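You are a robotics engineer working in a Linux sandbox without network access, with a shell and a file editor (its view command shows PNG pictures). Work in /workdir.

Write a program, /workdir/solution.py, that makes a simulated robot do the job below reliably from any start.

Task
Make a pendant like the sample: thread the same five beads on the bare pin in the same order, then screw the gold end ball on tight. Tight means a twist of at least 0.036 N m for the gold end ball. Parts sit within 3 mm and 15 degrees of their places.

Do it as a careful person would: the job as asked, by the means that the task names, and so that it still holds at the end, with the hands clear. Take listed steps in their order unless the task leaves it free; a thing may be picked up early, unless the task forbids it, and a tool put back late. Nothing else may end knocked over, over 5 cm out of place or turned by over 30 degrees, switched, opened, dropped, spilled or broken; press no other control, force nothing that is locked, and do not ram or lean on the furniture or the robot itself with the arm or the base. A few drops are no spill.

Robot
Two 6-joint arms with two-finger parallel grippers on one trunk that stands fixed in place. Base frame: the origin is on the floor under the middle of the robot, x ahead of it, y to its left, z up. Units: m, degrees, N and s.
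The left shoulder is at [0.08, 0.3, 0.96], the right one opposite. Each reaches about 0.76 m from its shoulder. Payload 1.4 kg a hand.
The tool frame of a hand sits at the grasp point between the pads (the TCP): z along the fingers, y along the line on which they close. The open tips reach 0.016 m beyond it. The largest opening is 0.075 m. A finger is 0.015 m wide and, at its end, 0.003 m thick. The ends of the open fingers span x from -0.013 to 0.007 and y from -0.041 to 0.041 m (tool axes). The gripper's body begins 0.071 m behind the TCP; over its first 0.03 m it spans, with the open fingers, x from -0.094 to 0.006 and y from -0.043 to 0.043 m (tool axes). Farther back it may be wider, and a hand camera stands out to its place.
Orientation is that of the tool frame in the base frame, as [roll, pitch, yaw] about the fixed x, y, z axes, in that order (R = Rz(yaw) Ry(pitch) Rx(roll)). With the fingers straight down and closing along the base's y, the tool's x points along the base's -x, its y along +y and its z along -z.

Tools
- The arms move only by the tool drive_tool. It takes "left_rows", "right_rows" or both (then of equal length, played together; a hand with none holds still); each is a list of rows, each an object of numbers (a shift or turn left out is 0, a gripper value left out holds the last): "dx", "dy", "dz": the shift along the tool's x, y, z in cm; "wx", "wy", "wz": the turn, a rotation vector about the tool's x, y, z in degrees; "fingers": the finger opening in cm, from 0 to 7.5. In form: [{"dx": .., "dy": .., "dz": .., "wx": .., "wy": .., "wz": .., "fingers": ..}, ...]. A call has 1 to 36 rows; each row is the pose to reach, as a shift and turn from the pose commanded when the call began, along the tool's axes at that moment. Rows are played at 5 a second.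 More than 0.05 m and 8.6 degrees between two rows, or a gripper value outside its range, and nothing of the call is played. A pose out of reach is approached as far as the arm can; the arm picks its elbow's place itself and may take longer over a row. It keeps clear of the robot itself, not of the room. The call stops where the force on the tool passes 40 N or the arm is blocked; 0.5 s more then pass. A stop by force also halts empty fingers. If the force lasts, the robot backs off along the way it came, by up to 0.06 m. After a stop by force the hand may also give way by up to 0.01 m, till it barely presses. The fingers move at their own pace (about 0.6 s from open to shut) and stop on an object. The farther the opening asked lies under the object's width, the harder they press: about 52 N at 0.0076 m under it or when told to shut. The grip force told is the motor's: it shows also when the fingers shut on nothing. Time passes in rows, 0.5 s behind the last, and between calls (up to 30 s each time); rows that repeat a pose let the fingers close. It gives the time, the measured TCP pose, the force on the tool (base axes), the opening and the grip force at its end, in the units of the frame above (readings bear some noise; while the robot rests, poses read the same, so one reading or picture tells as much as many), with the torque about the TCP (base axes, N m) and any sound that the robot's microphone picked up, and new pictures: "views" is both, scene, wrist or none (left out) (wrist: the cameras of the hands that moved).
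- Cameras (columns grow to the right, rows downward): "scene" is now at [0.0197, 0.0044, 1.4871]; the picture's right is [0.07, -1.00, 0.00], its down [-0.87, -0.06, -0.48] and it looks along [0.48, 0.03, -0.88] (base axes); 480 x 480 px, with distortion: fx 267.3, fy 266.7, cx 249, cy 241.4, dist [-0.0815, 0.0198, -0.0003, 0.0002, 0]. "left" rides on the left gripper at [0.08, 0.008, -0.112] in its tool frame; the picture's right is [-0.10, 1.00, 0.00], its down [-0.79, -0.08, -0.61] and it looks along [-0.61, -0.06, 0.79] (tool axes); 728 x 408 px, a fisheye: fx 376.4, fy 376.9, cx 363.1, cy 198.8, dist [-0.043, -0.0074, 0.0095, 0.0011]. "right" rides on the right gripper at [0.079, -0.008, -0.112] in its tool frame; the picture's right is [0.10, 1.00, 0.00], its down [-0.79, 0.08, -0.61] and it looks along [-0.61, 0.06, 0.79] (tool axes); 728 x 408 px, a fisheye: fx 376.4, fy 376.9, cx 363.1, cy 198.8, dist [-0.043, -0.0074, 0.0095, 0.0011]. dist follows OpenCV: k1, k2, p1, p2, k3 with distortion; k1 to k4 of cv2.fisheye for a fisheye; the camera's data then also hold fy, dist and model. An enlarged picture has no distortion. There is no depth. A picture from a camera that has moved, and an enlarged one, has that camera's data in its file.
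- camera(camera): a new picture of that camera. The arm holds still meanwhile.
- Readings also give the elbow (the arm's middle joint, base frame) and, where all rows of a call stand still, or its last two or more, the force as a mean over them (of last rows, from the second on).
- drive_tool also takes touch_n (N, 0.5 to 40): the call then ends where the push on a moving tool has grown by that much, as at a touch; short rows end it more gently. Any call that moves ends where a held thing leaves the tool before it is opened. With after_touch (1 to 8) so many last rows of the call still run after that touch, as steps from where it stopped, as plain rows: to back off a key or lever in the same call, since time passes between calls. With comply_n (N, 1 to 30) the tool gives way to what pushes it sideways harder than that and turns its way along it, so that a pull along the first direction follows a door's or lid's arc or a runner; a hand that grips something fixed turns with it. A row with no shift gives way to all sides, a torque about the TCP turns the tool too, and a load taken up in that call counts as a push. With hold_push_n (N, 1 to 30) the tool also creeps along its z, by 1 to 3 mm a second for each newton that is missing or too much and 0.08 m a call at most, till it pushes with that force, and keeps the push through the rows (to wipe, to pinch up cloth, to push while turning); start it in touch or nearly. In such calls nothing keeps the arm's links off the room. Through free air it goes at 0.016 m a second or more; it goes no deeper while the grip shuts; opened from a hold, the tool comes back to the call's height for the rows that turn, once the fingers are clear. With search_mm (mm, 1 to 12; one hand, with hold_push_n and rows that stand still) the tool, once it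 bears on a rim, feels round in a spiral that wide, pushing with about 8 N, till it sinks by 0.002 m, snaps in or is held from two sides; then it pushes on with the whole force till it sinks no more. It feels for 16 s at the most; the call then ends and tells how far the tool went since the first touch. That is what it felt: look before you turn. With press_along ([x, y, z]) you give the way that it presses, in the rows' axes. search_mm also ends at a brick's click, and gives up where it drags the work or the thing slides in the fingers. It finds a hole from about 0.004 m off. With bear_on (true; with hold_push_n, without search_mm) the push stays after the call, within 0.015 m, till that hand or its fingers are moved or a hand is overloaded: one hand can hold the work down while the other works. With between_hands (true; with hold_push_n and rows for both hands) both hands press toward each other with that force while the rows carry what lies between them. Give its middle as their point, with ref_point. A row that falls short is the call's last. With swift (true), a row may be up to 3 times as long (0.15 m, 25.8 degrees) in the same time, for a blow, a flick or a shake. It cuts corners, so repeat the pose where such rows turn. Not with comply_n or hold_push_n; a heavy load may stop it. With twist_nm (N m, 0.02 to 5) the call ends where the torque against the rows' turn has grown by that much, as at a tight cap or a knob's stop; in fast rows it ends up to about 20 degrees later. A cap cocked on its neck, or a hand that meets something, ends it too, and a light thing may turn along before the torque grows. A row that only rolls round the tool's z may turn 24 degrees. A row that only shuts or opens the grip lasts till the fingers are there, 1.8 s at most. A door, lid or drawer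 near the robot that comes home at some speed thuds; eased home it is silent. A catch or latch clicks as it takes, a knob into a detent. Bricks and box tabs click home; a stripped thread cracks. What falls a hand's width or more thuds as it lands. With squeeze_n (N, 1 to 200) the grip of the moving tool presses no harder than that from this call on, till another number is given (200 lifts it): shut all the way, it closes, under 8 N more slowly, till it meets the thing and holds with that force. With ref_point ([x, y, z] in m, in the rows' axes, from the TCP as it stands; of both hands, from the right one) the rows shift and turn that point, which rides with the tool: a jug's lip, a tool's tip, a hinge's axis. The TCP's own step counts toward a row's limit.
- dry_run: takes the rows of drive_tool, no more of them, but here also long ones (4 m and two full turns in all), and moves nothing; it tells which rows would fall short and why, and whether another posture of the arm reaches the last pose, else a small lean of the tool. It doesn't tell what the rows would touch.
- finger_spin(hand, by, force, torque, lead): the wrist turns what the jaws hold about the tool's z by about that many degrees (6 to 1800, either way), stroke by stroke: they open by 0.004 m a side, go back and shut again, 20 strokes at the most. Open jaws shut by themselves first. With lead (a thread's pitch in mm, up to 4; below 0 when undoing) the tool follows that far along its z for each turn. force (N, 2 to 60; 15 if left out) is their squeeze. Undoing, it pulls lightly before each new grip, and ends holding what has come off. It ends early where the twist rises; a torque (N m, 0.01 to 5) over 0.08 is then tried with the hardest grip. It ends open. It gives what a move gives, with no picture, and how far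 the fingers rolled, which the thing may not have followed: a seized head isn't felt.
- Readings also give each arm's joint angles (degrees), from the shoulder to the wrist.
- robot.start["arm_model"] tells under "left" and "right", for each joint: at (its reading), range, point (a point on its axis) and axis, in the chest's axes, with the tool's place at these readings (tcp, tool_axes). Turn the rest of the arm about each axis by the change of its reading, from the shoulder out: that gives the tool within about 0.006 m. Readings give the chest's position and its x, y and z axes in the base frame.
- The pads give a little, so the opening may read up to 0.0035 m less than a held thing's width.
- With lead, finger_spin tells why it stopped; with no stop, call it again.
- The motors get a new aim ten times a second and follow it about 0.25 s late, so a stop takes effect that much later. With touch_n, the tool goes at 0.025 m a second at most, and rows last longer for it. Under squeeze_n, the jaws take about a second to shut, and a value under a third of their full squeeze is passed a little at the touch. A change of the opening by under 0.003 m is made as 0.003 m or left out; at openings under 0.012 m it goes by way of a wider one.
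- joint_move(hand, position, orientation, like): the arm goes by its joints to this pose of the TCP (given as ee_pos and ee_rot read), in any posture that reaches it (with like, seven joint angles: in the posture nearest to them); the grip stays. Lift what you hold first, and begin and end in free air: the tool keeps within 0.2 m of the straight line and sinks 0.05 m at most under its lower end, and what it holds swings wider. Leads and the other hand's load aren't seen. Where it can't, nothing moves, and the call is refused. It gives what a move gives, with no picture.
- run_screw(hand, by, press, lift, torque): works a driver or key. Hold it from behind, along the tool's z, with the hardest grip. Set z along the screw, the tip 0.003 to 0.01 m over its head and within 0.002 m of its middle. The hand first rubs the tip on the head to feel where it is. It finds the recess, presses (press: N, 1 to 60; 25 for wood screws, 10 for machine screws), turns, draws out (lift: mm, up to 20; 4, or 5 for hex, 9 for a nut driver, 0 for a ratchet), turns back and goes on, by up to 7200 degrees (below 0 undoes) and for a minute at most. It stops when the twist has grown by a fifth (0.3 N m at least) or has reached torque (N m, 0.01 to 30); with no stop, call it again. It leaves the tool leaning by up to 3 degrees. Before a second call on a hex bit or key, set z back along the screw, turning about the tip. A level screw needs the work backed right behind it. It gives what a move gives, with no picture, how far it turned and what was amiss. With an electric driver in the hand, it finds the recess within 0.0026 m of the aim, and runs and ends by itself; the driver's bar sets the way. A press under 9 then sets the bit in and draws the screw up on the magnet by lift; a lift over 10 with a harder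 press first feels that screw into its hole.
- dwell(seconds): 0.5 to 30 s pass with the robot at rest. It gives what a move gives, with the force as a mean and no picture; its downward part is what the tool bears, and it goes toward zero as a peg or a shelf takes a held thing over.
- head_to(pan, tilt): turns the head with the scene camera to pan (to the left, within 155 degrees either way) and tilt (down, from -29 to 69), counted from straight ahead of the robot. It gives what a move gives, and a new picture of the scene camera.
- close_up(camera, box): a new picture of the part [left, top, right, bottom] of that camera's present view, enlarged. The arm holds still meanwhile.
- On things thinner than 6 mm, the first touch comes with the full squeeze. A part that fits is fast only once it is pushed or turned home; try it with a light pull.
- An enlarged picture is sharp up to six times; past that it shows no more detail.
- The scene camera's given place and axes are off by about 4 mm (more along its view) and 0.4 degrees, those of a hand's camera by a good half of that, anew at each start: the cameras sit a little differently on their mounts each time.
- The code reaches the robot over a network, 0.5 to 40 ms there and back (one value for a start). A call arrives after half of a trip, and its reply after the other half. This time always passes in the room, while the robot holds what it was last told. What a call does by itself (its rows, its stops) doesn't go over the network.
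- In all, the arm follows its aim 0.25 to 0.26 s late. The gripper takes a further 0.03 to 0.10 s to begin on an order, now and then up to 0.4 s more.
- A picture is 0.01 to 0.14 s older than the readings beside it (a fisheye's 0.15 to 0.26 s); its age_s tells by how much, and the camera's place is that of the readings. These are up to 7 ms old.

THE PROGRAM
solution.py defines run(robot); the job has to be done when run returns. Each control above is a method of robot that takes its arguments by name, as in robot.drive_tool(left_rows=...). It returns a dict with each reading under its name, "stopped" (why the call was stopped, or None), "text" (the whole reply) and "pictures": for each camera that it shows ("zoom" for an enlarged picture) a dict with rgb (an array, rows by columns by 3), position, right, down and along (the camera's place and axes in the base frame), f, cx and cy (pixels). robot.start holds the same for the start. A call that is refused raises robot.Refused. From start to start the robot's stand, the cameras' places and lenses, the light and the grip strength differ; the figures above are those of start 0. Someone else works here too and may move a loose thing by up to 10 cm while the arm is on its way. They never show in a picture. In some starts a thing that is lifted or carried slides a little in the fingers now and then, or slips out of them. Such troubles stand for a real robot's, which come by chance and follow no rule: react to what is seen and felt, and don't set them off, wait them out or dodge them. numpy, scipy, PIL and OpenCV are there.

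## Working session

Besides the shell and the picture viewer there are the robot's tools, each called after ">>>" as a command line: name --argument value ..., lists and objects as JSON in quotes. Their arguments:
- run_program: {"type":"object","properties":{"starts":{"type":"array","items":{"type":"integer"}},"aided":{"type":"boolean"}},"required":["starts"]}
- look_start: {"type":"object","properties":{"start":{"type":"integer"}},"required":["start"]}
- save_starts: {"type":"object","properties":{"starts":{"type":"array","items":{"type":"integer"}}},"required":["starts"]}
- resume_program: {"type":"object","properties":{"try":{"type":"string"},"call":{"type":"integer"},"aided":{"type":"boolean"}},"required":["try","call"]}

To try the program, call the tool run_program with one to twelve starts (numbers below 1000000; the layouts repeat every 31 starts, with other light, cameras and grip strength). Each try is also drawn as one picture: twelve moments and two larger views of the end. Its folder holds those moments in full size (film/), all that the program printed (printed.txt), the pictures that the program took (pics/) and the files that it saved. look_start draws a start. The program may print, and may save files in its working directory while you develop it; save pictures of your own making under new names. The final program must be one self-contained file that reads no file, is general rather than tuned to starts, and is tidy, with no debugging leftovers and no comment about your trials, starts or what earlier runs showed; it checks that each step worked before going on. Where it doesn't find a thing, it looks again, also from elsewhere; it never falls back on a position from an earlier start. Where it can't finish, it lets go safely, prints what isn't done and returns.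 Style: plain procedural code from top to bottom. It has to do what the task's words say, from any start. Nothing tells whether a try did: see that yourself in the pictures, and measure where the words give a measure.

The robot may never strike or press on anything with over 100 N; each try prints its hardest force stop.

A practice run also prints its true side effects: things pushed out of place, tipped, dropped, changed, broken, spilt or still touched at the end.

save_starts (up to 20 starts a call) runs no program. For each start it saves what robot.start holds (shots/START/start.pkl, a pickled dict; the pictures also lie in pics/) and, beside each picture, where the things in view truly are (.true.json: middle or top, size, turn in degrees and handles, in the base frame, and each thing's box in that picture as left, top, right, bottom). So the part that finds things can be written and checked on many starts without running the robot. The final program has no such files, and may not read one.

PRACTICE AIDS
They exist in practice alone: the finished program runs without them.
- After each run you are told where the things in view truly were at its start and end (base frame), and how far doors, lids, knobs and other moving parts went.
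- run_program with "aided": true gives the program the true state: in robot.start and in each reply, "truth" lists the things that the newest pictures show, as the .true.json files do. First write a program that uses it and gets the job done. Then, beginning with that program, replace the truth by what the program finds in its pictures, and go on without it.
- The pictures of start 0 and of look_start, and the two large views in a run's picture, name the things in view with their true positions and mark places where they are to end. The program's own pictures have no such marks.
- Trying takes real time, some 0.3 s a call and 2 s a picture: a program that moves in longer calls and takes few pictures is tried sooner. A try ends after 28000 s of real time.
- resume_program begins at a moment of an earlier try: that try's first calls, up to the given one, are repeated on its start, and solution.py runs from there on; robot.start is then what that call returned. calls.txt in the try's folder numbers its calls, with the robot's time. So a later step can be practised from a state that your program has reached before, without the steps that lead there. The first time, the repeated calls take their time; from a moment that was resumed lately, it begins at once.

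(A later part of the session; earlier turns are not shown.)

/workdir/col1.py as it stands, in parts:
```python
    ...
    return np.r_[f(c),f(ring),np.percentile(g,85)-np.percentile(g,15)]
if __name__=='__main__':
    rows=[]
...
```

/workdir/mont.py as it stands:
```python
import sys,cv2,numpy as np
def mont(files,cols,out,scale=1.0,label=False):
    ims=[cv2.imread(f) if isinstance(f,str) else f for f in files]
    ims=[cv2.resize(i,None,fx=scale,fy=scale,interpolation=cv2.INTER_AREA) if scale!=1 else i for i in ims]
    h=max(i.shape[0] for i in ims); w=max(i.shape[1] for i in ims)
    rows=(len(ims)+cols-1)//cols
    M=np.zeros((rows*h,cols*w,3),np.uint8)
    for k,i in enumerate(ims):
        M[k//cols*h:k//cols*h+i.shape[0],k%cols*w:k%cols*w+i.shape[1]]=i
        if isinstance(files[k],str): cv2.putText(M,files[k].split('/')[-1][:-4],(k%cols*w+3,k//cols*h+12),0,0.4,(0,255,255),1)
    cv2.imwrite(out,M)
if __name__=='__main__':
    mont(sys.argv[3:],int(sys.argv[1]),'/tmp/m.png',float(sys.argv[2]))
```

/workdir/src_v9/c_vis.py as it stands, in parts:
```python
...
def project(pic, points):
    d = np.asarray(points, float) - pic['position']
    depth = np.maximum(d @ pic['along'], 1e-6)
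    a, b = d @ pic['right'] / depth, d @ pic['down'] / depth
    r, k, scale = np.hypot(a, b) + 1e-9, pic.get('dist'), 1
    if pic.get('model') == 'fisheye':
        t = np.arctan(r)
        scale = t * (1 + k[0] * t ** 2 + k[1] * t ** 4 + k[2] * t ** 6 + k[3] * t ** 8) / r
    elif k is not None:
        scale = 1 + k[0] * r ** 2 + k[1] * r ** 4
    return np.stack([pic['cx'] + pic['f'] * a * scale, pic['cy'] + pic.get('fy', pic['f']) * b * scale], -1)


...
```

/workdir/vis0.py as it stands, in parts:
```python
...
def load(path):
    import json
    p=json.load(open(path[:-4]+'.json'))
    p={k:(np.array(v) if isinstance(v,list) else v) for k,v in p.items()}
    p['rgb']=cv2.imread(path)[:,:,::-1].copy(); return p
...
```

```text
truly, at the end (base frame, m): green glass bead middle [0.375, -0.05, 0.841], turned -105.0 degrees; fluted silver bead middle [0.375, -0.05, 0.851], turned -113.0 degrees; white pearl bead middle [0.376, -0.05, 0.862], turned 101.0 degrees; pink glass bead middle [0.376, -0.05, 0.874], turned -112.0 degrees; black glass bead middle [0.376, -0.05, 0.884], turned -108.0 degrees; gold end ball middle [0.375, -0.05, 0.895], turned -163.0 degrees; sample pendant middle [0.425, -0.185, 0.861], turned -90.0 degrees; terminal enter key middle [0.551, -0.224, 0.827], slid to -0.0 (shut 0.0, open 0.002); red glass bead middle [0.325, -0.115, 0.823], turned -90.0 degrees; terminal zero key middle [0.551, -0.2, 0.827], slid to -0.0 (shut 0.0, open 0.002); terminal nine key middle [0.572, -0.224, 0.827], slid to -0.0 (shut 0.0, open 0.002); terminal eight key middle [0.572, -0.2, 0.827], slid to -0.0 (shut 0.0, open 0.002); terminal clear key middle [0.551, -0.176, 0.827], slid to -0.0 (shut 0.0, open 0.002); terminal six key middle [0.593, -0.224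, 0.827], slid to -0.0 (shut 0.0, open 0.002); packing drawer middle [0.453, 0.2, 0.699], slid to 0.0 (shut 0.0, open 0.28); terminal seven key middle [0.572, -0.176, 0.827], slid to -0.0 (shut 0.0, open 0.002)
truly, parts that move: terminal enter key slides from 0 (shut) to 2 (open) mm: -0 at the start, -0 to -0 on the way, -0 at the end; terminal zero key slides from 0 (shut) to 2 (open) mm: -0 at the start, -0 to -0 on the way, -0 at the end; terminal nine key slides from 0 (shut) to 2 (open) mm: -0 at the start, -0 to -0 on the way, -0 at the end; terminal clear key slides from 0 (shut) to 2 (open) mm: -0 at the start, -0 to -0 on the way, -0 at the end; terminal eight key slides from 0 (shut) to 2 (open) mm: -0 at the start, -0 to -0 on the way, -0 at the end; packing drawer slides from 0 (shut) to 280 (open) mm: 0 at the start, 0 to 0 on the way, 0 at the end; terminal six key slides from 0 (shut) to 2 (open) mm: -0 at the start, -0 to -0 on the way, -0 at the end; terminal seven key slides from 0 (shut) to 2 (open) mm: -0 at the start, -0 to -0 on the way, -0 at the end
Done: green, silver, white, pink, black and the gold ball, screwed tight.

start 608180: the program ran to its end; ended at 904 s after 550 calls; force stops 0; side effects: none; picture: runs/054_start608180/film.png
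truly, at the start (base frame, m): green glass bead middle [0.555, 0.11, 0.824], turned -90.0 degrees; fluted silver bead middle [0.475, -0.11, 0.823], turned -90.0 degrees; white pearl bead middle [0.48, 0.155, 0.825], turned -90.0 degrees; pink glass bead middle [0.555, 0.155, 0.824], turned -90.0 degrees; black glass bead middle [0.48, 0.065, 0.823], turned -90.0 degrees; gold end ball middle [0.475, -0.155, 0.826], turned -90.0 degrees; blue glass bead middle [0.48, 0.11, 0.824], turned -90.0 degrees; sample pendant middle [0.575, -0.135, 0.861], turned -90.0 degrees; red glass bead middle [0.475, -0.065, 0.823], turned -90.0 degrees; packing drawer middle [0.603, 0.25, 0.699], slid to 0.0 (shut 0.0, open 0.28); bare pendant pin middle [0.525, 0.0, 0.857], turned -90.0 degrees; bead board middle [0.525, 0.0, 0.816], turned -90.0 degrees; terminal enter key middle [0.701, -0.174, 0.827], slid to -0.0 (shut 0.0, open 0.002); terminal zero key middle [0.701, -0.15, 0.827], slid to -0.0 (shut 0.0, open 0.002); terminal nine key middle [0.722, -0.174, 0.827], slid to -0.0 (shut 0.0, open 0.002); terminal clear key middle [0.701, -0.126, 0.827], slid to -0.0 (shut 0.0, open 0.002)
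truly, at the end (base frame, m): green glass bead middle [0.525, 0.0, 0.841], turned -103.0 degrees; fluted silver bead middle [0.525, 0.001, 0.851], turned -93.0 degrees; white pearl bead middle [0.525, 0.0, 0.862], turned -103.0 degrees; pink glass bead middle [0.525, 0.0, 0.874], turned -113.0 degrees; black glass bead middle [0.525, 0.0, 0.884], turned -102.0 degrees; gold end ball middle [0.525, 0.0, 0.895], turned -167.0 degrees; blue glass bead middle [0.48, 0.11, 0.824], turned -90.0 degrees; sample pendant middle [0.575, -0.135, 0.861], turned -90.0 degrees; red glass bead middle [0.475, -0.065, 0.823], turned -90.0 degrees; packing drawer middle [0.603, 0.25, 0.699], slid to 0.0 (shut 0.0, open 0.28)
truly, parts that move: packing drawer slides from 0 (shut) to 280 (open) mm: 0 at the start, 0 to 0 on the way, 0 at the end; terminal enter key slides from 0 (shut) to 2 (open) mm: -0 at the start, -0 to -0 on the way, -0 at the end; terminal zero key slides from 0 (shut) to 2 (open) mm: -0 at the start, -0 to -0 on the way, -0 at the end; terminal nine key slides from 0 (shut) to 2 (open) mm: -0 at the start, -0 to -0 on the way, -0 at the end; terminal clear key slides from 0 (shut) to 2 (open) mm: -0 at the start, -0 to -0 on the way, -0 at the end; terminal eight key slides from 0 (shut) to 2 (open) mm: -0 at the start, -0 to -0 on the way, -0 at the end; terminal seven key slides from 0 (shut) to 2 (open) mm: -0 at the start, -0 to -0 on the way, -0 at the end; pink ring box lid turns from 0 (shut) to 100 (open) degrees: -0 at the start, -0 to -0 on the way, -0 at the end
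Done: green, silver, white, pink, black and the gold ball, screwed tight.

start 868060: the program ran to its end; ended at 1989 s after 1217 calls; force stops 0; side effects: none; picture: runs/054_start868060/film.png
truly, at the start (base frame, m): green glass bead middle [0.505, 0.11, 0.824], turned -90.0 degrees; fluted silver bead middle [0.425, -0.11, 0.823], turned -90.0 degrees; white pearl bead middle [0.43, 0.155, 0.825], turned -90.0 degrees; pink glass bead middle [0.505, 0.155, 0.824], turned -90.0 degrees; black glass bead middle [0.43, 0.065, 0.823], turned -90.0 degrees; gold end ball middle [0.425, -0.155, 0.826], turned -90.0 degrees; blue glass bead middle [0.43, 0.11, 0.824], turned -90.0 degrees; sample pendant middle [0.525, -0.135, 0.861], turned -90.0 degrees; red glass bead middle [0.425, -0.065, 0.823], turned -90.0 degrees; packing drawer middle [0.553, 0.25, 0.699], slid to 0.0 (shut 0.0, open 0.28); terminal enter key middle [0.651, -0.174, 0.827], slid to -0.0 (shut 0.0, open 0.002); terminal zero key middle [0.651, -0.15, 0.827], slid to -0.0 (shut 0.0, open 0.002); terminal nine key middle [0.672, -0.174, 0.827], slid to -0.0 (shut 0.0, open 0.002); terminal clear key middle [0.651, -0.126, 0.827], slid to -0.0 (shut 0.0, open 0.002); bare pendant pin middle [0.475, 0.0, 0.857], turned -90.0 degrees; bead board middle [0.475, 0.0, 0.816], turned -90.0 degrees
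truly, at the end (base frame, m): green glass bead middle [0.475, 0.001, 0.841], turned 142.0 degrees; fluted silver bead middle [0.475, 0.001, 0.851], turned 51.0 degrees; white pearl bead middle [0.475, 0.001, 0.862], turned -93.0 degrees; pink glass bead middle [0.475, 0.001, 0.874], turned -67.0 degrees; black glass bead middle [0.475, 0.001, 0.884], turned 56.0 degrees; gold end ball middle [0.475, 0.0, 0.898], turned -179.0 degrees; sample pendant middle [0.525, -0.135, 0.861], turned -90.0 degrees; blue glass bead middle [0.43, 0.11, 0.824], turned -90.0 degrees; red glass bead middle [0.425, -0.065, 0.823], turned -90.0 degrees; packing drawer middle [0.553, 0.25, 0.699], slid to 0.0 (shut 0.0, open 0.28); terminal enter key middle [0.651, -0.174, 0.827], slid to -0.0 (shut 0.0, open 0.002); terminal zero key middle [0.651, -0.15, 0.827], slid to -0.0 (shut 0.0, open 0.002); terminal nine key middle [0.672, -0.174, 0.827], slid to -0.0 (shut 0.0, open 0.002); bare pendant pin middle [0.475, 0.0, 0.857], turned -90.0 degrees; terminal clear key middle [0.651, -0.126, 0.827], slid to -0.0 (shut 0.0, open 0.002)
truly, parts that move: packing drawer slides from 0 (shut) to 280 (open) mm: 0 at the start, 0 to 0 on the way, 0 at the end; terminal enter key slides from 0 (shut) to 2 (open) mm: -0 at the start, -0 to -0 on the way, -0 at the end; terminal zero key slides from 0 (shut) to 2 (open) mm: -0 at the start, -0 to -0 on the way, -0 at the end; terminal nine key slides from 0 (shut) to 2 (open) mm: -0 at the start, -0 to -0 on the way, -0 at the end; terminal clear key slides from 0 (shut) to 2 (open) mm: -0 at the start, -0 to -0 on the way, -0 at the end; terminal eight key slides from 0 (shut) to 2 (open) mm: -0 at the start, -0 to -0 on the way, -0 at the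 end; terminal six key slides from 0 (shut) to 2 (open) mm: -0 at the start, -0 to -0 on the way, -0 at the end; terminal seven key slides from 0 (shut) to 2 (open) mm: -0 at the start, -0 to -0 on the way, -0 at the end
the gold ball did not come tight; looking again
the gold ball did not come tight; looking again
the gold ball did not come tight; looking again
the gold ball did not come tight; looking again
the gold ball did not come tight; looking again
the gold ball did not come tight; looking again
Not done: the gold part could not be put in its place.
Still to be put in place: gold end ball.

start 951734: the program ran to its end; ended at 839 s after 535 calls; force stops 0; side effects: none; picture: runs/054_start951734/film.png
truly, at the start (base frame, m): green glass bead middle [0.455, -0.04, 0.824], turned -90.0 degrees; fluted silver bead middle [0.375, -0.26, 0.823], turned -90.0 degrees; white pearl bead middle [0.38, 0.005, 0.825], turned -90.0 degrees; pink glass bead middle [0.455, 0.005, 0.824], turned -90.0 degrees; black glass bead middle [0.38, -0.085, 0.823], turned -90.0 degrees; gold end ball middle [0.375, -0.305, 0.826], turned -90.0 degrees; sample pendant middle [0.475, -0.285, 0.861], turned -90.0 degrees; red glass bead middle [0.375, -0.215, 0.823], turned -90.0 degrees; bare pendant pin middle [0.425, -0.15, 0.857], turned -90.0 degrees; bead board middle [0.425, -0.15, 0.816], turned -90.0 degrees; terminal zero key middle [0.601, -0.3, 0.827], slid to -0.0 (shut 0.0, open 0.002); terminal enter key middle [0.601, -0.324, 0.827], slid to -0.0 (shut 0.0, open 0.002); terminal clear key middle [0.601, -0.276, 0.827], slid to -0.0 (shut 0.0, open 0.002); terminal eight key middle [0.622, -0.3, 0.827], slid to -0.0 (shut 0.0,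 open 0.002); terminal nine key middle [0.622, -0.324, 0.827], slid to -0.0 (shut 0.0, open 0.002); terminal seven key middle [0.622, -0.276, 0.827], slid to -0.0 (shut 0.0, open 0.002)
truly, at the end (base frame, m): green glass bead middle [0.425, -0.15, 0.841], turned -97.0 degrees; fluted silver bead middle [0.426, -0.15, 0.851], turned -88.0 degrees; white pearl bead middle [0.426, -0.15, 0.862], turned -124.0 degrees; pink glass bead middle [0.426, -0.15, 0.874], turned -124.0 degrees; black glass bead middle [0.426, -0.15, 0.884], turned -128.0 degrees; gold end ball middle [0.426, -0.15, 0.895], turned 6.0 degrees; sample pendant middle [0.475, -0.285, 0.861], turned -90.0 degrees; red glass bead middle [0.375, -0.215, 0.823], turned -90.0 degrees; bare pendant pin middle [0.426, -0.15, 0.857], turned -92.0 degrees; bead board middle [0.426, -0.15, 0.816], turned -90.0 degrees; terminal enter key middle [0.601, -0.324, 0.827], slid to -0.0 (shut 0.0, open 0.002); terminal zero key middle [0.601, -0.3, 0.827], slid to -0.0 (shut 0.0, open 0.002); terminal clear key middle [0.601, -0.276, 0.827], slid to -0.0 (shut 0.0, open 0.002); terminal nine key middle [0.622, -0.324, 0.827], slid to -0.0 (shut 0.0, open 0.002); terminal eight key middle [0.622, -0.3, 0.827], slid to -0.0 (shut 0.0, open 0.002); terminal seven key middle [0.622, -0.276, 0.827], slid to -0.0 (shut 0.0, open 0.002)
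truly, parts that move: terminal zero key slides from 0 (shut) to 2 (open) mm: -0 at the start, -0 to -0 on the way, -0 at the end; terminal enter key slides from 0 (shut) to 2 (open) mm: -0 at the start, -0 to -0 on the way, -0 at the end; terminal clear key slides from 0 (shut) to 2 (open) mm: -0 at the start, -0 to -0 on the way, -0 at the end; terminal eight key slides from 0 (shut) to 2 (open) mm: -0 at the start, -0 to -0 on the way, -0 at the end; terminal nine key slides from 0 (shut) to 2 (open) mm: -0 at the start, -0 to -0 on the way, -0 at the end; terminal seven key slides from 0 (shut) to 2 (open) mm: -0 at the start, -0 to -0 on the way, -0 at the end; packing drawer slides from 0 (shut) to 280 (open) mm: 0 at the start, 0 to 0 on the way, 0 at the end; pink ring box lid turns from 0 (shut) to 100 (open) degrees: -0 at the start, -0 to -0 on the way, -0 at the end
Done: green, silver, white, pink, black and the gold ball, screwed tight.

start 714256: the program ran to its end; ended at 977 s after 587 calls; force stops 0; side effects: none; picture: runs/054_start714256/film.png
truly, at the start (base frame, m): green glass bead middle [0.555, 0.11, 0.824], turned -90.0 degrees; fluted silver bead middle [0.475, -0.11, 0.823], turned -90.0 degrees; white pearl bead middle [0.48, 0.155, 0.825], turned -90.0 degrees; pink glass bead middle [0.555, 0.155, 0.824], turned -90.0 degrees; black glass bead middle [0.48, 0.065, 0.823], turned -90.0 degrees; gold end ball middle [0.475, -0.155, 0.826], turned -90.0 degrees; blue glass bead middle [0.48, 0.11, 0.824], turned -90.0 degrees; sample pendant middle [0.575, -0.135, 0.861], turned -90.0 degrees; red glass bead middle [0.475, -0.065, 0.823], turned -90.0 degrees; packing drawer middle [0.603, 0.25, 0.699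], slid to 0.0 (shut 0.0, open 0.28); bare pendant pin middle [0.525, 0.0, 0.857], turned -90.0 degrees; bead board middle [0.525, 0.0, 0.816], turned -90.0 degrees; terminal enter key middle [0.701, -0.174, 0.827], slid to -0.0 (shut 0.0, open 0.002); terminal zero key middle [0.701, -0.15, 0.827], slid to -0.0 (shut 0.0, open 0.002); terminal nine key middle [0.722, -0.174, 0.827], slid to -0.0 (shut 0.0, open 0.002); terminal clear key middle [0.701, -0.126, 0.827], slid to -0.0 (shut 0.0, open 0.002)
truly, at the end (base frame, m): green glass bead middle [0.525, 0.0, 0.841], turned 9.0 degrees; fluted silver bead middle [0.525, 0.0, 0.851], turned 0.0 degrees; white pearl bead middle [0.525, 0.0, 0.862], turned -72.0 degrees; pink glass bead middle [0.525, 0.0, 0.874], turned -27.0 degrees; black glass bead middle [0.525, 0.0, 0.884], turned -31.0 degrees; gold end ball middle [0.525, 0.0, 0.895], turned -35.0 degrees; blue glass bead middle [0.48, 0.11, 0.824], turned -90.0 degrees; sample pendant middle [0.575, -0.135, 0.861], turned -90.0 degrees; red glass bead middle [0.475, -0.065, 0.823], turned -90.0 degrees; packing drawer middle [0.603, 0.25, 0.699], slid to 0.0 (shut 0.0, open 0.28)
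truly, parts that move: packing drawer slides from 0 (shut) to 280 (open) mm: 0 at the start, 0 to 0 on the way, 0 at the end; terminal enter key slides from 0 (shut) to 2 (open) mm: -0 at the start, -0 to -0 on the way, -0 at the end; terminal zero key slides from 0 (shut) to 2 (open) mm: -0 at the start, -0 to -0 on the way, -0 at the end; terminal nine key slides from 0 (shut) to 2 (open) mm: -0 at the start, -0 to -0 on the way, -0 at the end; terminal clear key slides from 0 (shut) to 2 (open) mm: -0 at the start, -0 to -0 on the way, -0 at the end; terminal eight key slides from 0 (shut) to 2 (open) mm: -0 at the start, -0 to -0 on the way, -0 at the end; terminal seven key slides from 0 (shut) to 2 (open) mm: -0 at the start, -0 to -0 on the way, -0 at the end; pink ring box lid turns from 0 (shut) to 100 (open) degrees: -0 at the start, -0 to -0 on the way, -0 at the end
Done: green, silver, white, pink, black and the gold ball, screwed tight.

start 533566: the program ran to its end; ended at 855 s after 532 calls; force stops 0; side effects: none; picture: runs/054_start533566/film.png
truly, at the start (base frame, m): green glass bead middle [0.455, 0.06, 0.824], turned -90.0 degrees; fluted silver bead middle [0.375, -0.16, 0.823], turned -90.0 degrees; white pearl bead middle [0.38, 0.105, 0.825], turned -90.0 degrees; pink glass bead middle [0.455, 0.105, 0.824], turned -90.0 degrees; black glass bead middle [0.38, 0.015, 0.823], turned -90.0 degrees; gold end ball middle [0.375, -0.205, 0.826], turned -90.0 degrees; sample pendant middle [0.475, -0.185, 0.861], turned -90.0 degrees; red glass bead middle [0.375, -0.115, 0.823], turned -90.0 degrees; terminal enter key middle [0.601, -0.224, 0.827], slid to -0.0 (shut 0.0, open 0.002); terminal zero key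 middle [0.601, -0.2, 0.827], slid to -0.0 (shut 0.0, open 0.002); packing drawer middle [0.503, 0.2, 0.699], slid to 0.0 (shut 0.0, open 0.28); terminal nine key middle [0.622, -0.224, 0.827], slid to -0.0 (shut 0.0, open 0.002); terminal clear key middle [0.601, -0.176, 0.827], slid to -0.0 (shut 0.0, open 0.002); blue glass bead middle [0.38, 0.06, 0.824], turned -90.0 degrees; terminal eight key middle [0.622, -0.2, 0.827], slid to -0.0 (shut 0.0, open 0.002); bare pendant pin middle [0.425, -0.05, 0.857], turned -90.0 degrees
truly, at the end (base frame, m): green glass bead middle [0.425, -0.05, 0.841], turned -107.0 degrees; fluted silver bead middle [0.425, -0.05, 0.851], turned -104.0 degrees; white pearl bead middle [0.425, -0.05, 0.862], turned -114.0 degrees; pink glass bead middle [0.425, -0.05, 0.874], turned -131.0 degrees; black glass bead middle [0.425, -0.049, 0.884], turned 149.0 degrees; gold end ball middle [0.425, -0.05, 0.895], turned -154.0 degrees; sample pendant middle [0.475, -0.185, 0.861], turned -90.0 degrees; red glass bead middle [0.375, -0.115, 0.823], turned -90.0 degrees; terminal enter key middle [0.601, -0.224, 0.827], slid to -0.0 (shut 0.0, open 0.002); terminal zero key middle [0.601, -0.2, 0.827], slid to -0.0 (shut 0.0, open 0.002); terminal nine key middle [0.622, -0.224, 0.827], slid to -0.0 (shut 0.0, open 0.002); terminal clear key middle [0.601, -0.176, 0.827], slid to -0.0 (shut 0.0, open 0.002); terminal eight key middle [0.622, -0.2, 0.827], slid to -0.0 (shut 0.0, open 0.002); blue glass bead middle [0.381, 0.06, 0.824], turned -90.0 degrees; bare pendant pin middle [0.425, -0.05, 0.857], turned -91.0 degrees; terminal six key middle [0.643, -0.224, 0.827], slid to -0.0 (shut 0.0, open 0.002)
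truly, parts that move: terminal enter key slides from 0 (shut) to 2 (open) mm: -0 at the start, -0 to -0 on the way, -0 at the end; terminal zero key slides from 0 (shut) to 2 (open) mm: -0 at the start, -0 to -0 on the way, -0 at the end; packing drawer slides from 0 (shut) to 280 (open) mm: 0 at the start, 0 to 0 on the way, 0 at the end; terminal nine key slides from 0 (shut) to 2 (open) mm: -0 at the start, -0 to -0 on the way, -0 at the end; terminal clear key slides from 0 (shut) to 2 (open) mm: -0 at the start, -0 to -0 on the way, -0 at the end; terminal eight key slides from 0 (shut) to 2 (open) mm: -0 at the start, -0 to -0 on the way, -0 at the end; terminal seven key slides from 0 (shut) to 2 (open) mm: -0 at the start, -0 to -0 on the way, -0 at the end; terminal six key slides from 0 (shut) to 2 (open) mm: -0 at the start, -0 to -0 on the way, -0 at the end
Done: green, silver, white, pink, black and the gold ball, screwed tight.
```

View /workdir/runs/054_start868060/film.png

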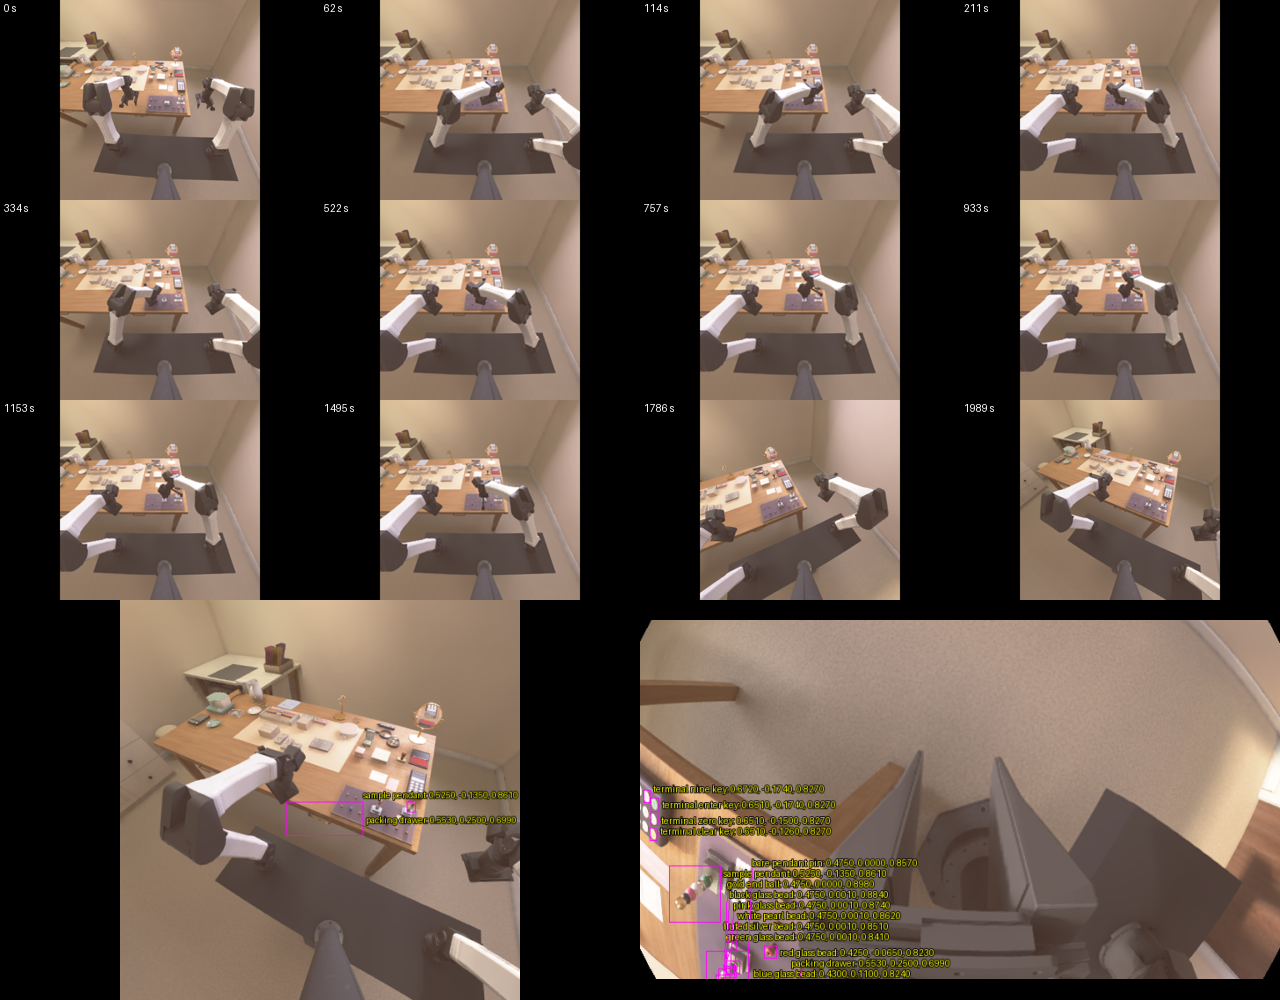

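```bash
cd /workdir; d=runs/054_start868060; ls $d; ls $d/pics | wc -l; head -3 $d/calls.txt; awk '{print $4}' $d/calls.txt | uniq -c | awk '{n+=$1; printf "%d:%s%s ", n, substr($2,1,2), ($1>1?"x"$1:"")}' | cut -c1-3500
```

```text
calls.txt
film
film.png
pics
printed.txt
solution.py
836
1 1.6 s drive_tool
2 1.6 s close_up
3 8.6 s drive_tool
1:dr 2:cl 4:drx2 5:cl 6:dr 7:he 11:clx4 12:dr 13:ca 14:dr 15:cl 18:drx3 19:ca 20:dr 21:cl 23:drx2 24:cl 26:drx2 27:cl 28:dr 29:cl 30:dr 31:cl 32:dr 33:cl 37:drx4 38:cl 39:dr 40:cl 41:dr 42:cl 43:dr 44:cl 45:dr 46:cl 47:dr 48:cl 49:dr 50:cl 51:dr 52:cl 53:dr 54:cl 56:drx2 57:cl 58:dr 59:cl 60:dr 61:cl 62:dr 63:cl 64:dr 65:cl 66:dr 67:cl 68:dr 69:cl 70:dr 71:cl 72:dr 73:cl 74:dr 75:cl 76:dr 77:cl 78:dr 79:cl 80:dr 81:cl 82:dr 83:cl 84:dr 85:cl 87:drx2 88:cl 93:drx5 94:cl 96:drx2 97:cl 98:dr 99:cl 103:drx4 104:cl 105:dr 106:cl 107:dr 108:cl 109:dr 110:cl 111:dr 112:cl 113:dr 114:cl 115:dr 116:cl 118:drx2 119:cl 120:dr 121:cl 122:dr 123:cl 124:dr 125:cl 126:dr 127:cl 128:dr 129:cl 130:dr 131:cl 132:dr 133:cl 134:dr 135:cl 136:dr 137:cl 138:dr 139:cl 140:dr 141:cl 142:dr 143:cl 144:dr 145:cl 147:drx2 148:cl 153:drx5 154:cl 156:drx2 157:cl 158:dr 159:cl 160:dr 161:cl 165:drx4 166:cl 167:dr 168:cl 169:dr 170:cl 171:dr 172:cl 173:dr 174:cl 175:dr 176:cl 177:dr 178:cl 179:dr 180:cl 181:dr 182:cl 183:dr 184:cl 185:dr 186:cl 187:dr 188:cl 189:dr 190:cl 191:dr 192:cl 194:drx2 195:cl 197:drx2 198:cl 200:drx2 201:cl 202:dr 203:cl 204:dr 205:cl 209:drx4 210:cl 211:dr 212:cl 213:dr 214:cl 215:dr 216:cl 217:dr 218:cl 219:dr 220:cl 221:dr 222:cl 223:dr 224:cl 225:dr 226:cl 228:drx2 229:cl 230:dr 231:cl 232:dr 233:cl 234:dr 235:cl 236:dr 237:cl 238:dr 239:cl 240:dr 241:cl 242:dr 243:cl 244:dr 245:cl 246:dr 247:cl 248:dr 249:cl 251:drx2 252:cl 254:drx2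 255:cl 257:drx2 258:cl 259:dr 260:cl 261:dr 262:cl 263:dr 264:cl 265:dr 266:cl 267:dr 268:cl 272:drx4 273:cl 274:dr 275:cl 276:dr 277:cl 278:dr 279:cl 280:dr 281:cl 282:dr 283:cl 284:dr 285:cl 286:dr 287:cl 288:dr 289:cl 290:dr 291:cl 293:drx2 294:cl 299:drx5 300:cl 302:drx2 303:cl 304:dr 305:cl 309:drx4 310:cl 311:dr 312:cl 313:dr 314:cl 315:dr 316:cl 317:dr 318:cl 319:dr 320:cl 321:dr 322:cl 323:dr 324:cl 325:dr 326:cl 327:dr 328:cl 329:dr 330:cl 331:dr 332:cl 333:dr 334:cl 335:dr 336:cl 337:dr 338:cl 339:dr 340:cl 342:drx2 343:cl 346:drx3 347:cl 349:drx2 350:cl 352:drx2 353:cl 355:drx2 356:cl 358:drx2 359:cl 367:drx8 368:cl 369:dr 370:cl 371:dr 372:cl 373:dr 374:cl 382:drx8 383:cl 391:drx8 392:cl 400:drx8 401:cl 409:drx8 410:cl 411:dr 412:cl 420:drx8 421:cl 429:drx8 430:cl 431:dr 432:cl 433:dr 434:cl 435:dr 436:cl 437:dr 438:cl 439:dr 440:cl 441:dr 442:cl 443:dr 444:cl 445:dr 446:cl 447:dr 448:cl 456:drx8 457:cl 458:dr 459:cl 460:dr 461:cl 462:dr 463:cl 464:dr 465:cl 473:drx8 474:cl 482:drx8 483:cl 484:dr 485:cl 486:dr 487:cl 495:drx8 496:cl 497:dr 498:cl 499:dr 500:cl 501:dr 502:cl 503:dr 504:cl 512:drx8 513:cl 514:dr 515:cl 516:dr 517:cl 518:dr 519:cl 520:dr 521:cl 522:dr 523:cl 524:dr 525:cl 526:dr 527:cl 528:dr 529:cl 530:dr 531:cl 532:dr 533:cl 541:drx8 542:cl 543:dr 544:cl 545:dr 546:cl 547:dr 548:cl 549:dr 550:cl 551:dr 552:cl 553:dr 554:cl 562:drx8 563:cl 564:dr 565:cl 566:dr 567:cl 575:drx8 576:cl 577:dr 578:cl 579:dr 580:cl 581:dr 582:cl 590:drx8 591:cl 592:dr 593:cl 594:dr 595:cl 596:dr 597:cl 605:drx8 606:cl 607:dr 608:cl 609:dr 610:cl 611:dr 612:cl 613:dr 614:cl 622:drx8 623:cl 624:dr 625:cl 626:dr 627:cl 628:dr 629:cl 630:dr 631:cl 632:dr 633:cl 634:dr 635:cl 643:drx8 644:cl 645:dr 646:cl 647:dr 648:cl 649:dr 650:cl 658:drx8 659:cl 660:dr 661:cl 662:dr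 663:cl 664:dr 665:cl 666:dr 667:cl 668:dr 669:cl 670:dr 671:cl 672:dr 673:cl 674:dr 675:cl 676:dr 677:cl 678:dr 679:cl 687:drx8 688:cl 696:drx8 697:cl 698:dr 699:cl 700:dr 701:cl 702:dr 703:cl 704:dr 705:cl 706:dr 707:cl 708:dr 709:cl 710:dr 7
```

```bash
cd /workdir; cat > picmap.py <<'E'
import glob,os,cv2,sys
from mont import mont
def picmap(d):
    calls=[l.split() for l in open(d+'/calls.txt') if l.split()[-1] in('close_up','head_to','camera')]
    pics=sorted(glob.glob(d+'/pics/*.png'),key=lambda f:int(os.path.basename(f).split('_')[0]))
    return {int(c[0]):(float(c[1]),p) for c,p in zip(calls,pics[len(pics)-len(calls):])}
def sheet(d,cs,cols=6,size=260,out='/tmp/m.png'):
    m=picmap(d); ims=[]
    for c in cs:
        if c in m:
            im=cv2.resize(cv2.imread(m[c][1]),(size,size),interpolation=cv2.INTER_AREA); cv2.putText(im,f'{c} {m[c][0]:.0f}s',(2,14),0,0.5,(0,255,0)); ims.append(im)
    mont(ims,cols,out,1)
E
python3 -c "
from picmap import *
sheet('runs/054_start868060',[302+1,305,310,322,326,330,334,336,338,340,343,347,350,353,356,359,368,383,392,401,421,474,542,688])"
```

```text
(no output)
```

View /tmp/m.png

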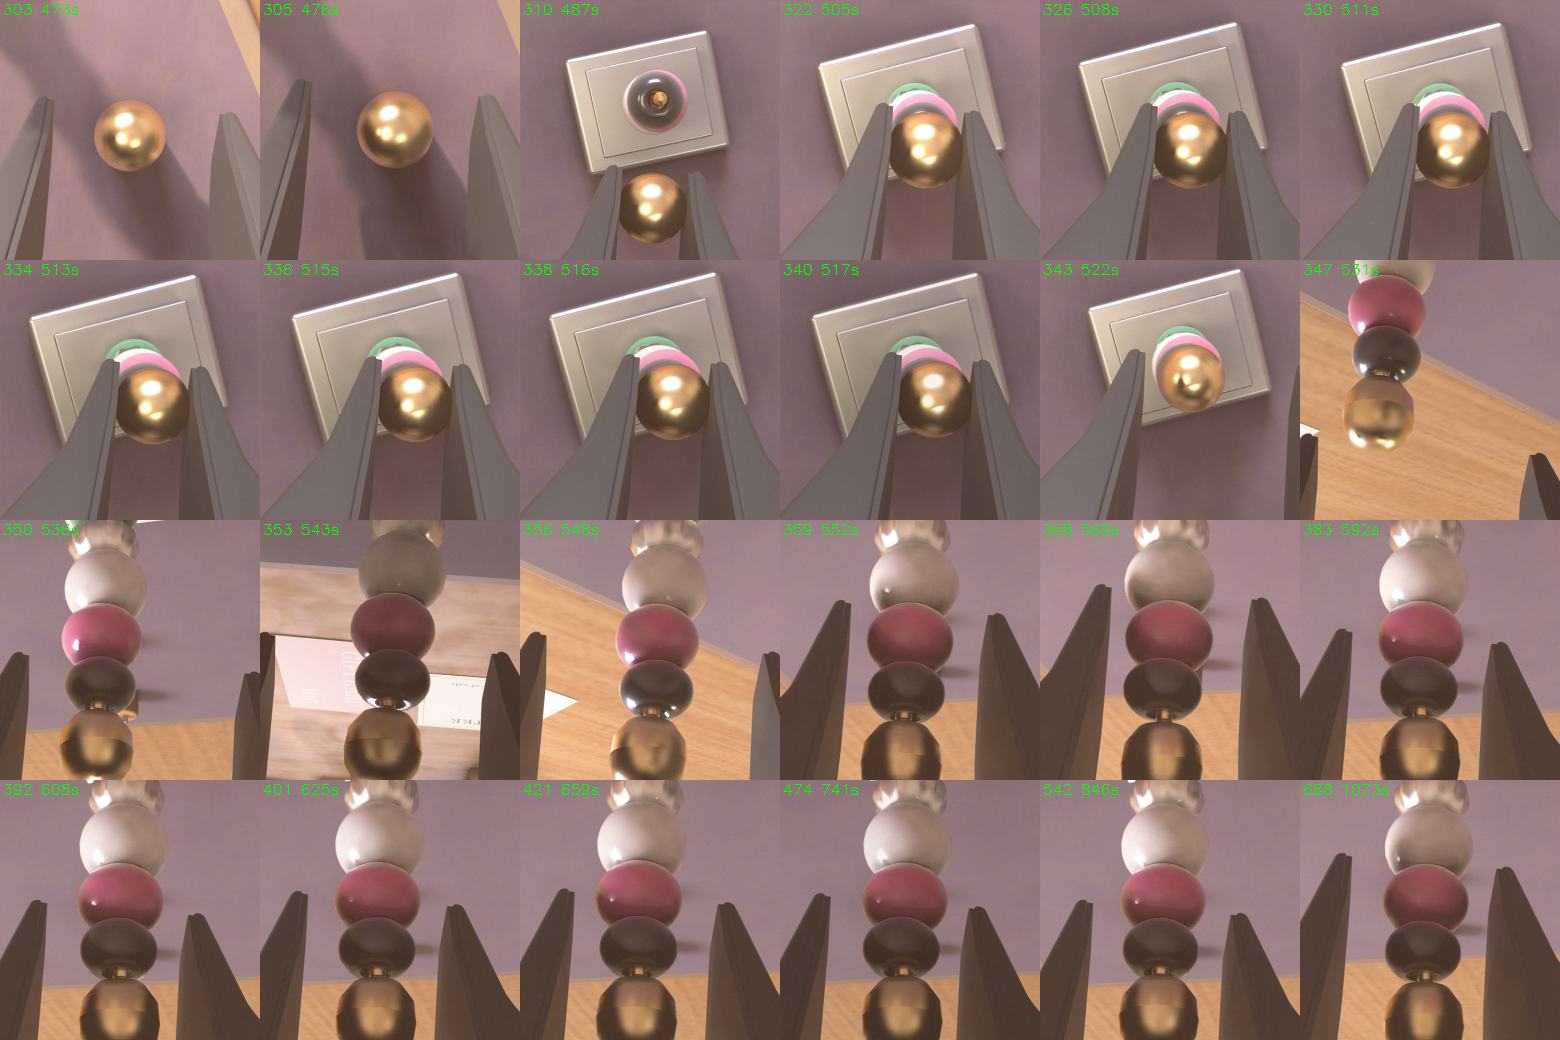

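```bash
cd /workdir; cat > t_side.py <<'E'
from picmap import *
import json,numpy as np
def side_pics(d):
    m=picmap(d); out=[]
    for c,(t,p) in m.items():
        if 'zoom' not in p or t<200: continue
        j=json.load(open(p[:-3]+'json'))
        if j['position'][2]<1.2 and abs(j['along'][2])<0.7: out.append(c)
    return out
if __name__=='__main__':
    ims=[]
    for s in sys.argv[1:]:
        d='runs/054_start'+s; cs=side_pics(d); m=picmap(d); print(s,len(cs))
        for c in cs[:5]+[cs[int(len(cs)*f)] for f in (.25,.4,.55,.7,.85)]+cs[-2:]:
            im=cv2.resize(cv2.imread(m[c][1]),(260,260),interpolation=cv2.INTER_AREA); cv2.putText(im,f'{s} {c} {m[c][0]:.0f}s',(2,14),0,0.5,(0,255,0)); ims.append(im)
    mont(ims,6,'/tmp/m.png',1)
E
python3 t_side.py 714256 951734
```

```text
714256 49
951734 33
```

View /tmp/m.png

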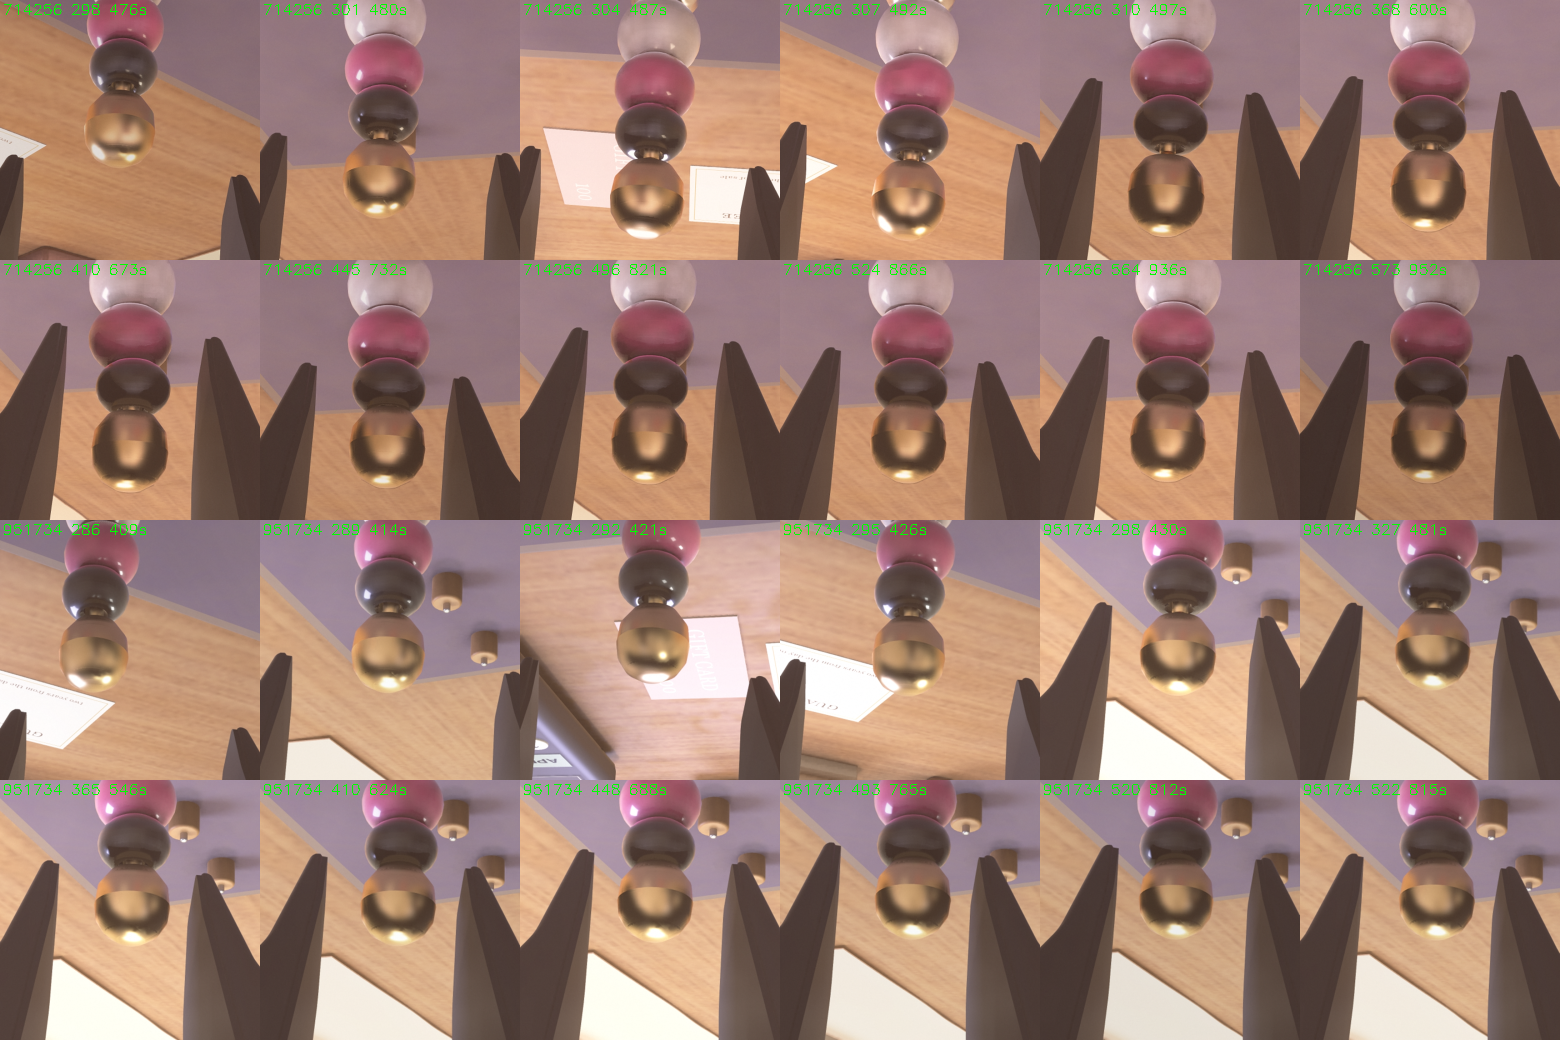

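```bash
cd /workdir; cat > t_strokes.py <<'E'
import glob,sys,itertools
from t_side import *
for d in sorted(glob.glob('runs/0[45]4_start*')):
    cs=side_pics(d)
    if not cs: continue
    calls=[l.split() for l in open(d+'/calls.txt')]
    kinds=[c[-1] for c in calls[cs[4]-1:]]
    runs=[len(list(g)) for k,g in itertools.groupby(kinds) if k=='drive_tool']
    print(d,len(cs),sum(r>=7 for r in runs),[r for r in runs if r>1])
E
python3 t_strokes.py; grep -h "STROKE" runs/053_start24/dbg.txt | awk '{printf "%s ",$4}'; echo; for s in 2 5 21; do grep -h "STROKE" runs/053_start$s/dbg.txt | awk '{printf "%s ",$4}'; echo; done
```

```text
runs/044_start124012 43 31 [8, 8, 8, 8, 8, 8, 8, 8, 8, 8, 8, 8, 8, 8, 8, 8, 8, 8, 8, 8, 8, 8, 8, 8, 8, 8, 8, 8, 8, 8, 8]
runs/044_start12417 29 20 [8, 8, 8, 8, 8, 8, 8, 8, 8, 8, 8, 8, 8, 8, 8, 8, 8, 8, 8, 9]
runs/044_start217013 36 24 [8, 8, 8, 8, 8, 8, 8, 8, 8, 8, 8, 8, 8, 8, 8, 8, 8, 8, 8, 8, 8, 8, 8, 9]
runs/044_start25161 29 21 [8, 8, 8, 8, 8, 8, 8, 8, 8, 8, 8, 8, 8, 8, 8, 8, 8, 8, 8, 8, 9]
runs/044_start37314 26 20 [8, 8, 8, 8, 8, 8, 8, 8, 8, 8, 8, 8, 8, 8, 8, 8, 8, 8, 8, 8]
runs/044_start465010 36 21 [8, 8, 8, 8, 8, 8, 8, 8, 8, 8, 8, 8, 8, 8, 8, 8, 8, 8, 8, 8, 8]
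runs/044_start49625 27 21 [8, 8, 8, 8, 8, 8, 8, 8, 8, 8, 8, 8, 8, 8, 8, 8, 8, 8, 8, 8, 9]
runs/044_start620011 30 20 [8, 8, 8, 8, 8, 8, 8, 8, 8, 8, 8, 8, 8, 8, 8, 8, 8, 8, 8, 9]
runs/044_start62367 26 20 [8, 8, 8, 8, 8, 8, 8, 8, 8, 8, 8, 8, 8, 8, 8, 8, 8, 8, 8, 8]
runs/044_start837022 34 21 [8, 8, 8, 8, 8, 8, 8, 8, 8, 8, 8, 8, 8, 8, 8, 8, 8, 8, 8, 8, 9]
runs/044_start92997 35 22 [8, 8, 8, 8, 8, 8, 8, 8, 8, 8, 8, 8, 8, 8, 8, 8, 8, 8, 8, 8, 8, 9]
runs/054_start140036 29 20 [8, 8, 8, 8, 8, 8, 8, 8, 8, 8, 8, 8, 8, 8, 8, 8, 8, 8, 8, 9]
runs/054_start152344 26 21 [8, 8, 8, 8, 8, 8, 8, 8, 8, 8, 8, 8, 8, 8, 8, 8, 8, 8, 8, 8, 8]
runs/054_start266921 33 20 [8, 8, 8, 8, 8, 8, 8, 8, 8, 8, 8, 8, 8, 8, 8, 8, 8, 8, 8, 9]
runs/054_start318481 38 21 [8, 8, 8, 8, 8, 8, 8, 8, 8, 8, 8, 8, 8, 8, 8, 8, 8, 8, 8, 8, 8]
runs/054_start403385 45 21 [8, 8, 8, 8, 8, 8, 8, 8, 8, 8, 8, 8, 8, 8, 8, 8, 8, 8, 8, 8, 9]
runs/054_start471530 32 21 [8, 8, 8, 8, 8, 8, 8, 8, 8, 8, 8, 8, 8, 8, 8, 8, 8, 8, 8, 8, 9]
runs/054_start533566 33 21 [8, 8, 8, 8, 8, 8, 8, 8, 8, 8, 8, 8, 8, 8, 8, 8, 8, 8, 8, 8, 9]
runs/054_start608180 40 21 [8, 8, 8, 8, 8, 8, 8, 8, 8, 8, 8, 8, 8, 8, 8, 8, 8, 8, 8, 8, 9]
runs/054_start714256 49 26 [8, 8, 8, 8, 8, 8, 8, 8, 8, 8, 8, 8, 8, 8, 8, 8, 8, 8, 8, 8, 8, 8, 8, 8, 8, 9]
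runs/054_start775026 25 20 [8, 8, 8, 8, 8, 8, 8, 8, 8, 8, 8, 8, 8, 8, 8, 8, 8, 8, 8, 8]
runs/054_start868060 242 45 [8, 8, 8, 8, 8, 8, 8, 8, 8, 8, 8, 8, 8, 8, 8, 8, 8, 8, 8, 8, 8, 8, 8, 8, 8, 8, 8, 8, 8, 8, 8, 8, 8, 8, 8, 8, 8, 8, 8, 8, 8, 8, 8, 8, 9, 3, 2, 2, 2, 2, 3, 2, 2, 2, 2, 3, 2, 2, 2, 2, 3, 2, 2, 2, 2, 3, 2, 2, 2, 4]
runs/054_start951734 33 25 [8, 8, 8, 8, 8, 8, 8, 8, 8, 8, 8, 8, 8, 8, 8, 8, 8, 8, 8, 8, 8, 8, 8, 8, 8]
0.035 0.02 0.04 0.042 0.02 0.032 0.025 0.025 0.048 0.038 0.032 0.042 0.038 0.05 0.032 0.035 0.023 0.032 0.085 0.143 
0.032 0.022 0.052 0.048 0.032 0.045 0.035 0.04 0.025 0.05 0.035 0.032 0.022 0.027 0.055 0.035 0.042 0.045 0.082 0.128 0.12 
0.04 0.04 0.065 0.045 0.053 0.02 0.042 0.022 0.05 0.05 0.035 0.032 0.048 0.055 0.038 0.045 0.028 0.045 0.088 0.143 0.162 
0.03 0.038 0.05 0.04 0.05 0.038 0.045 0.038 0.038 0.04 0.032 0.035 0.022 0.03 0.035 0.05 0.032 0.048 0.092 0.135 
```

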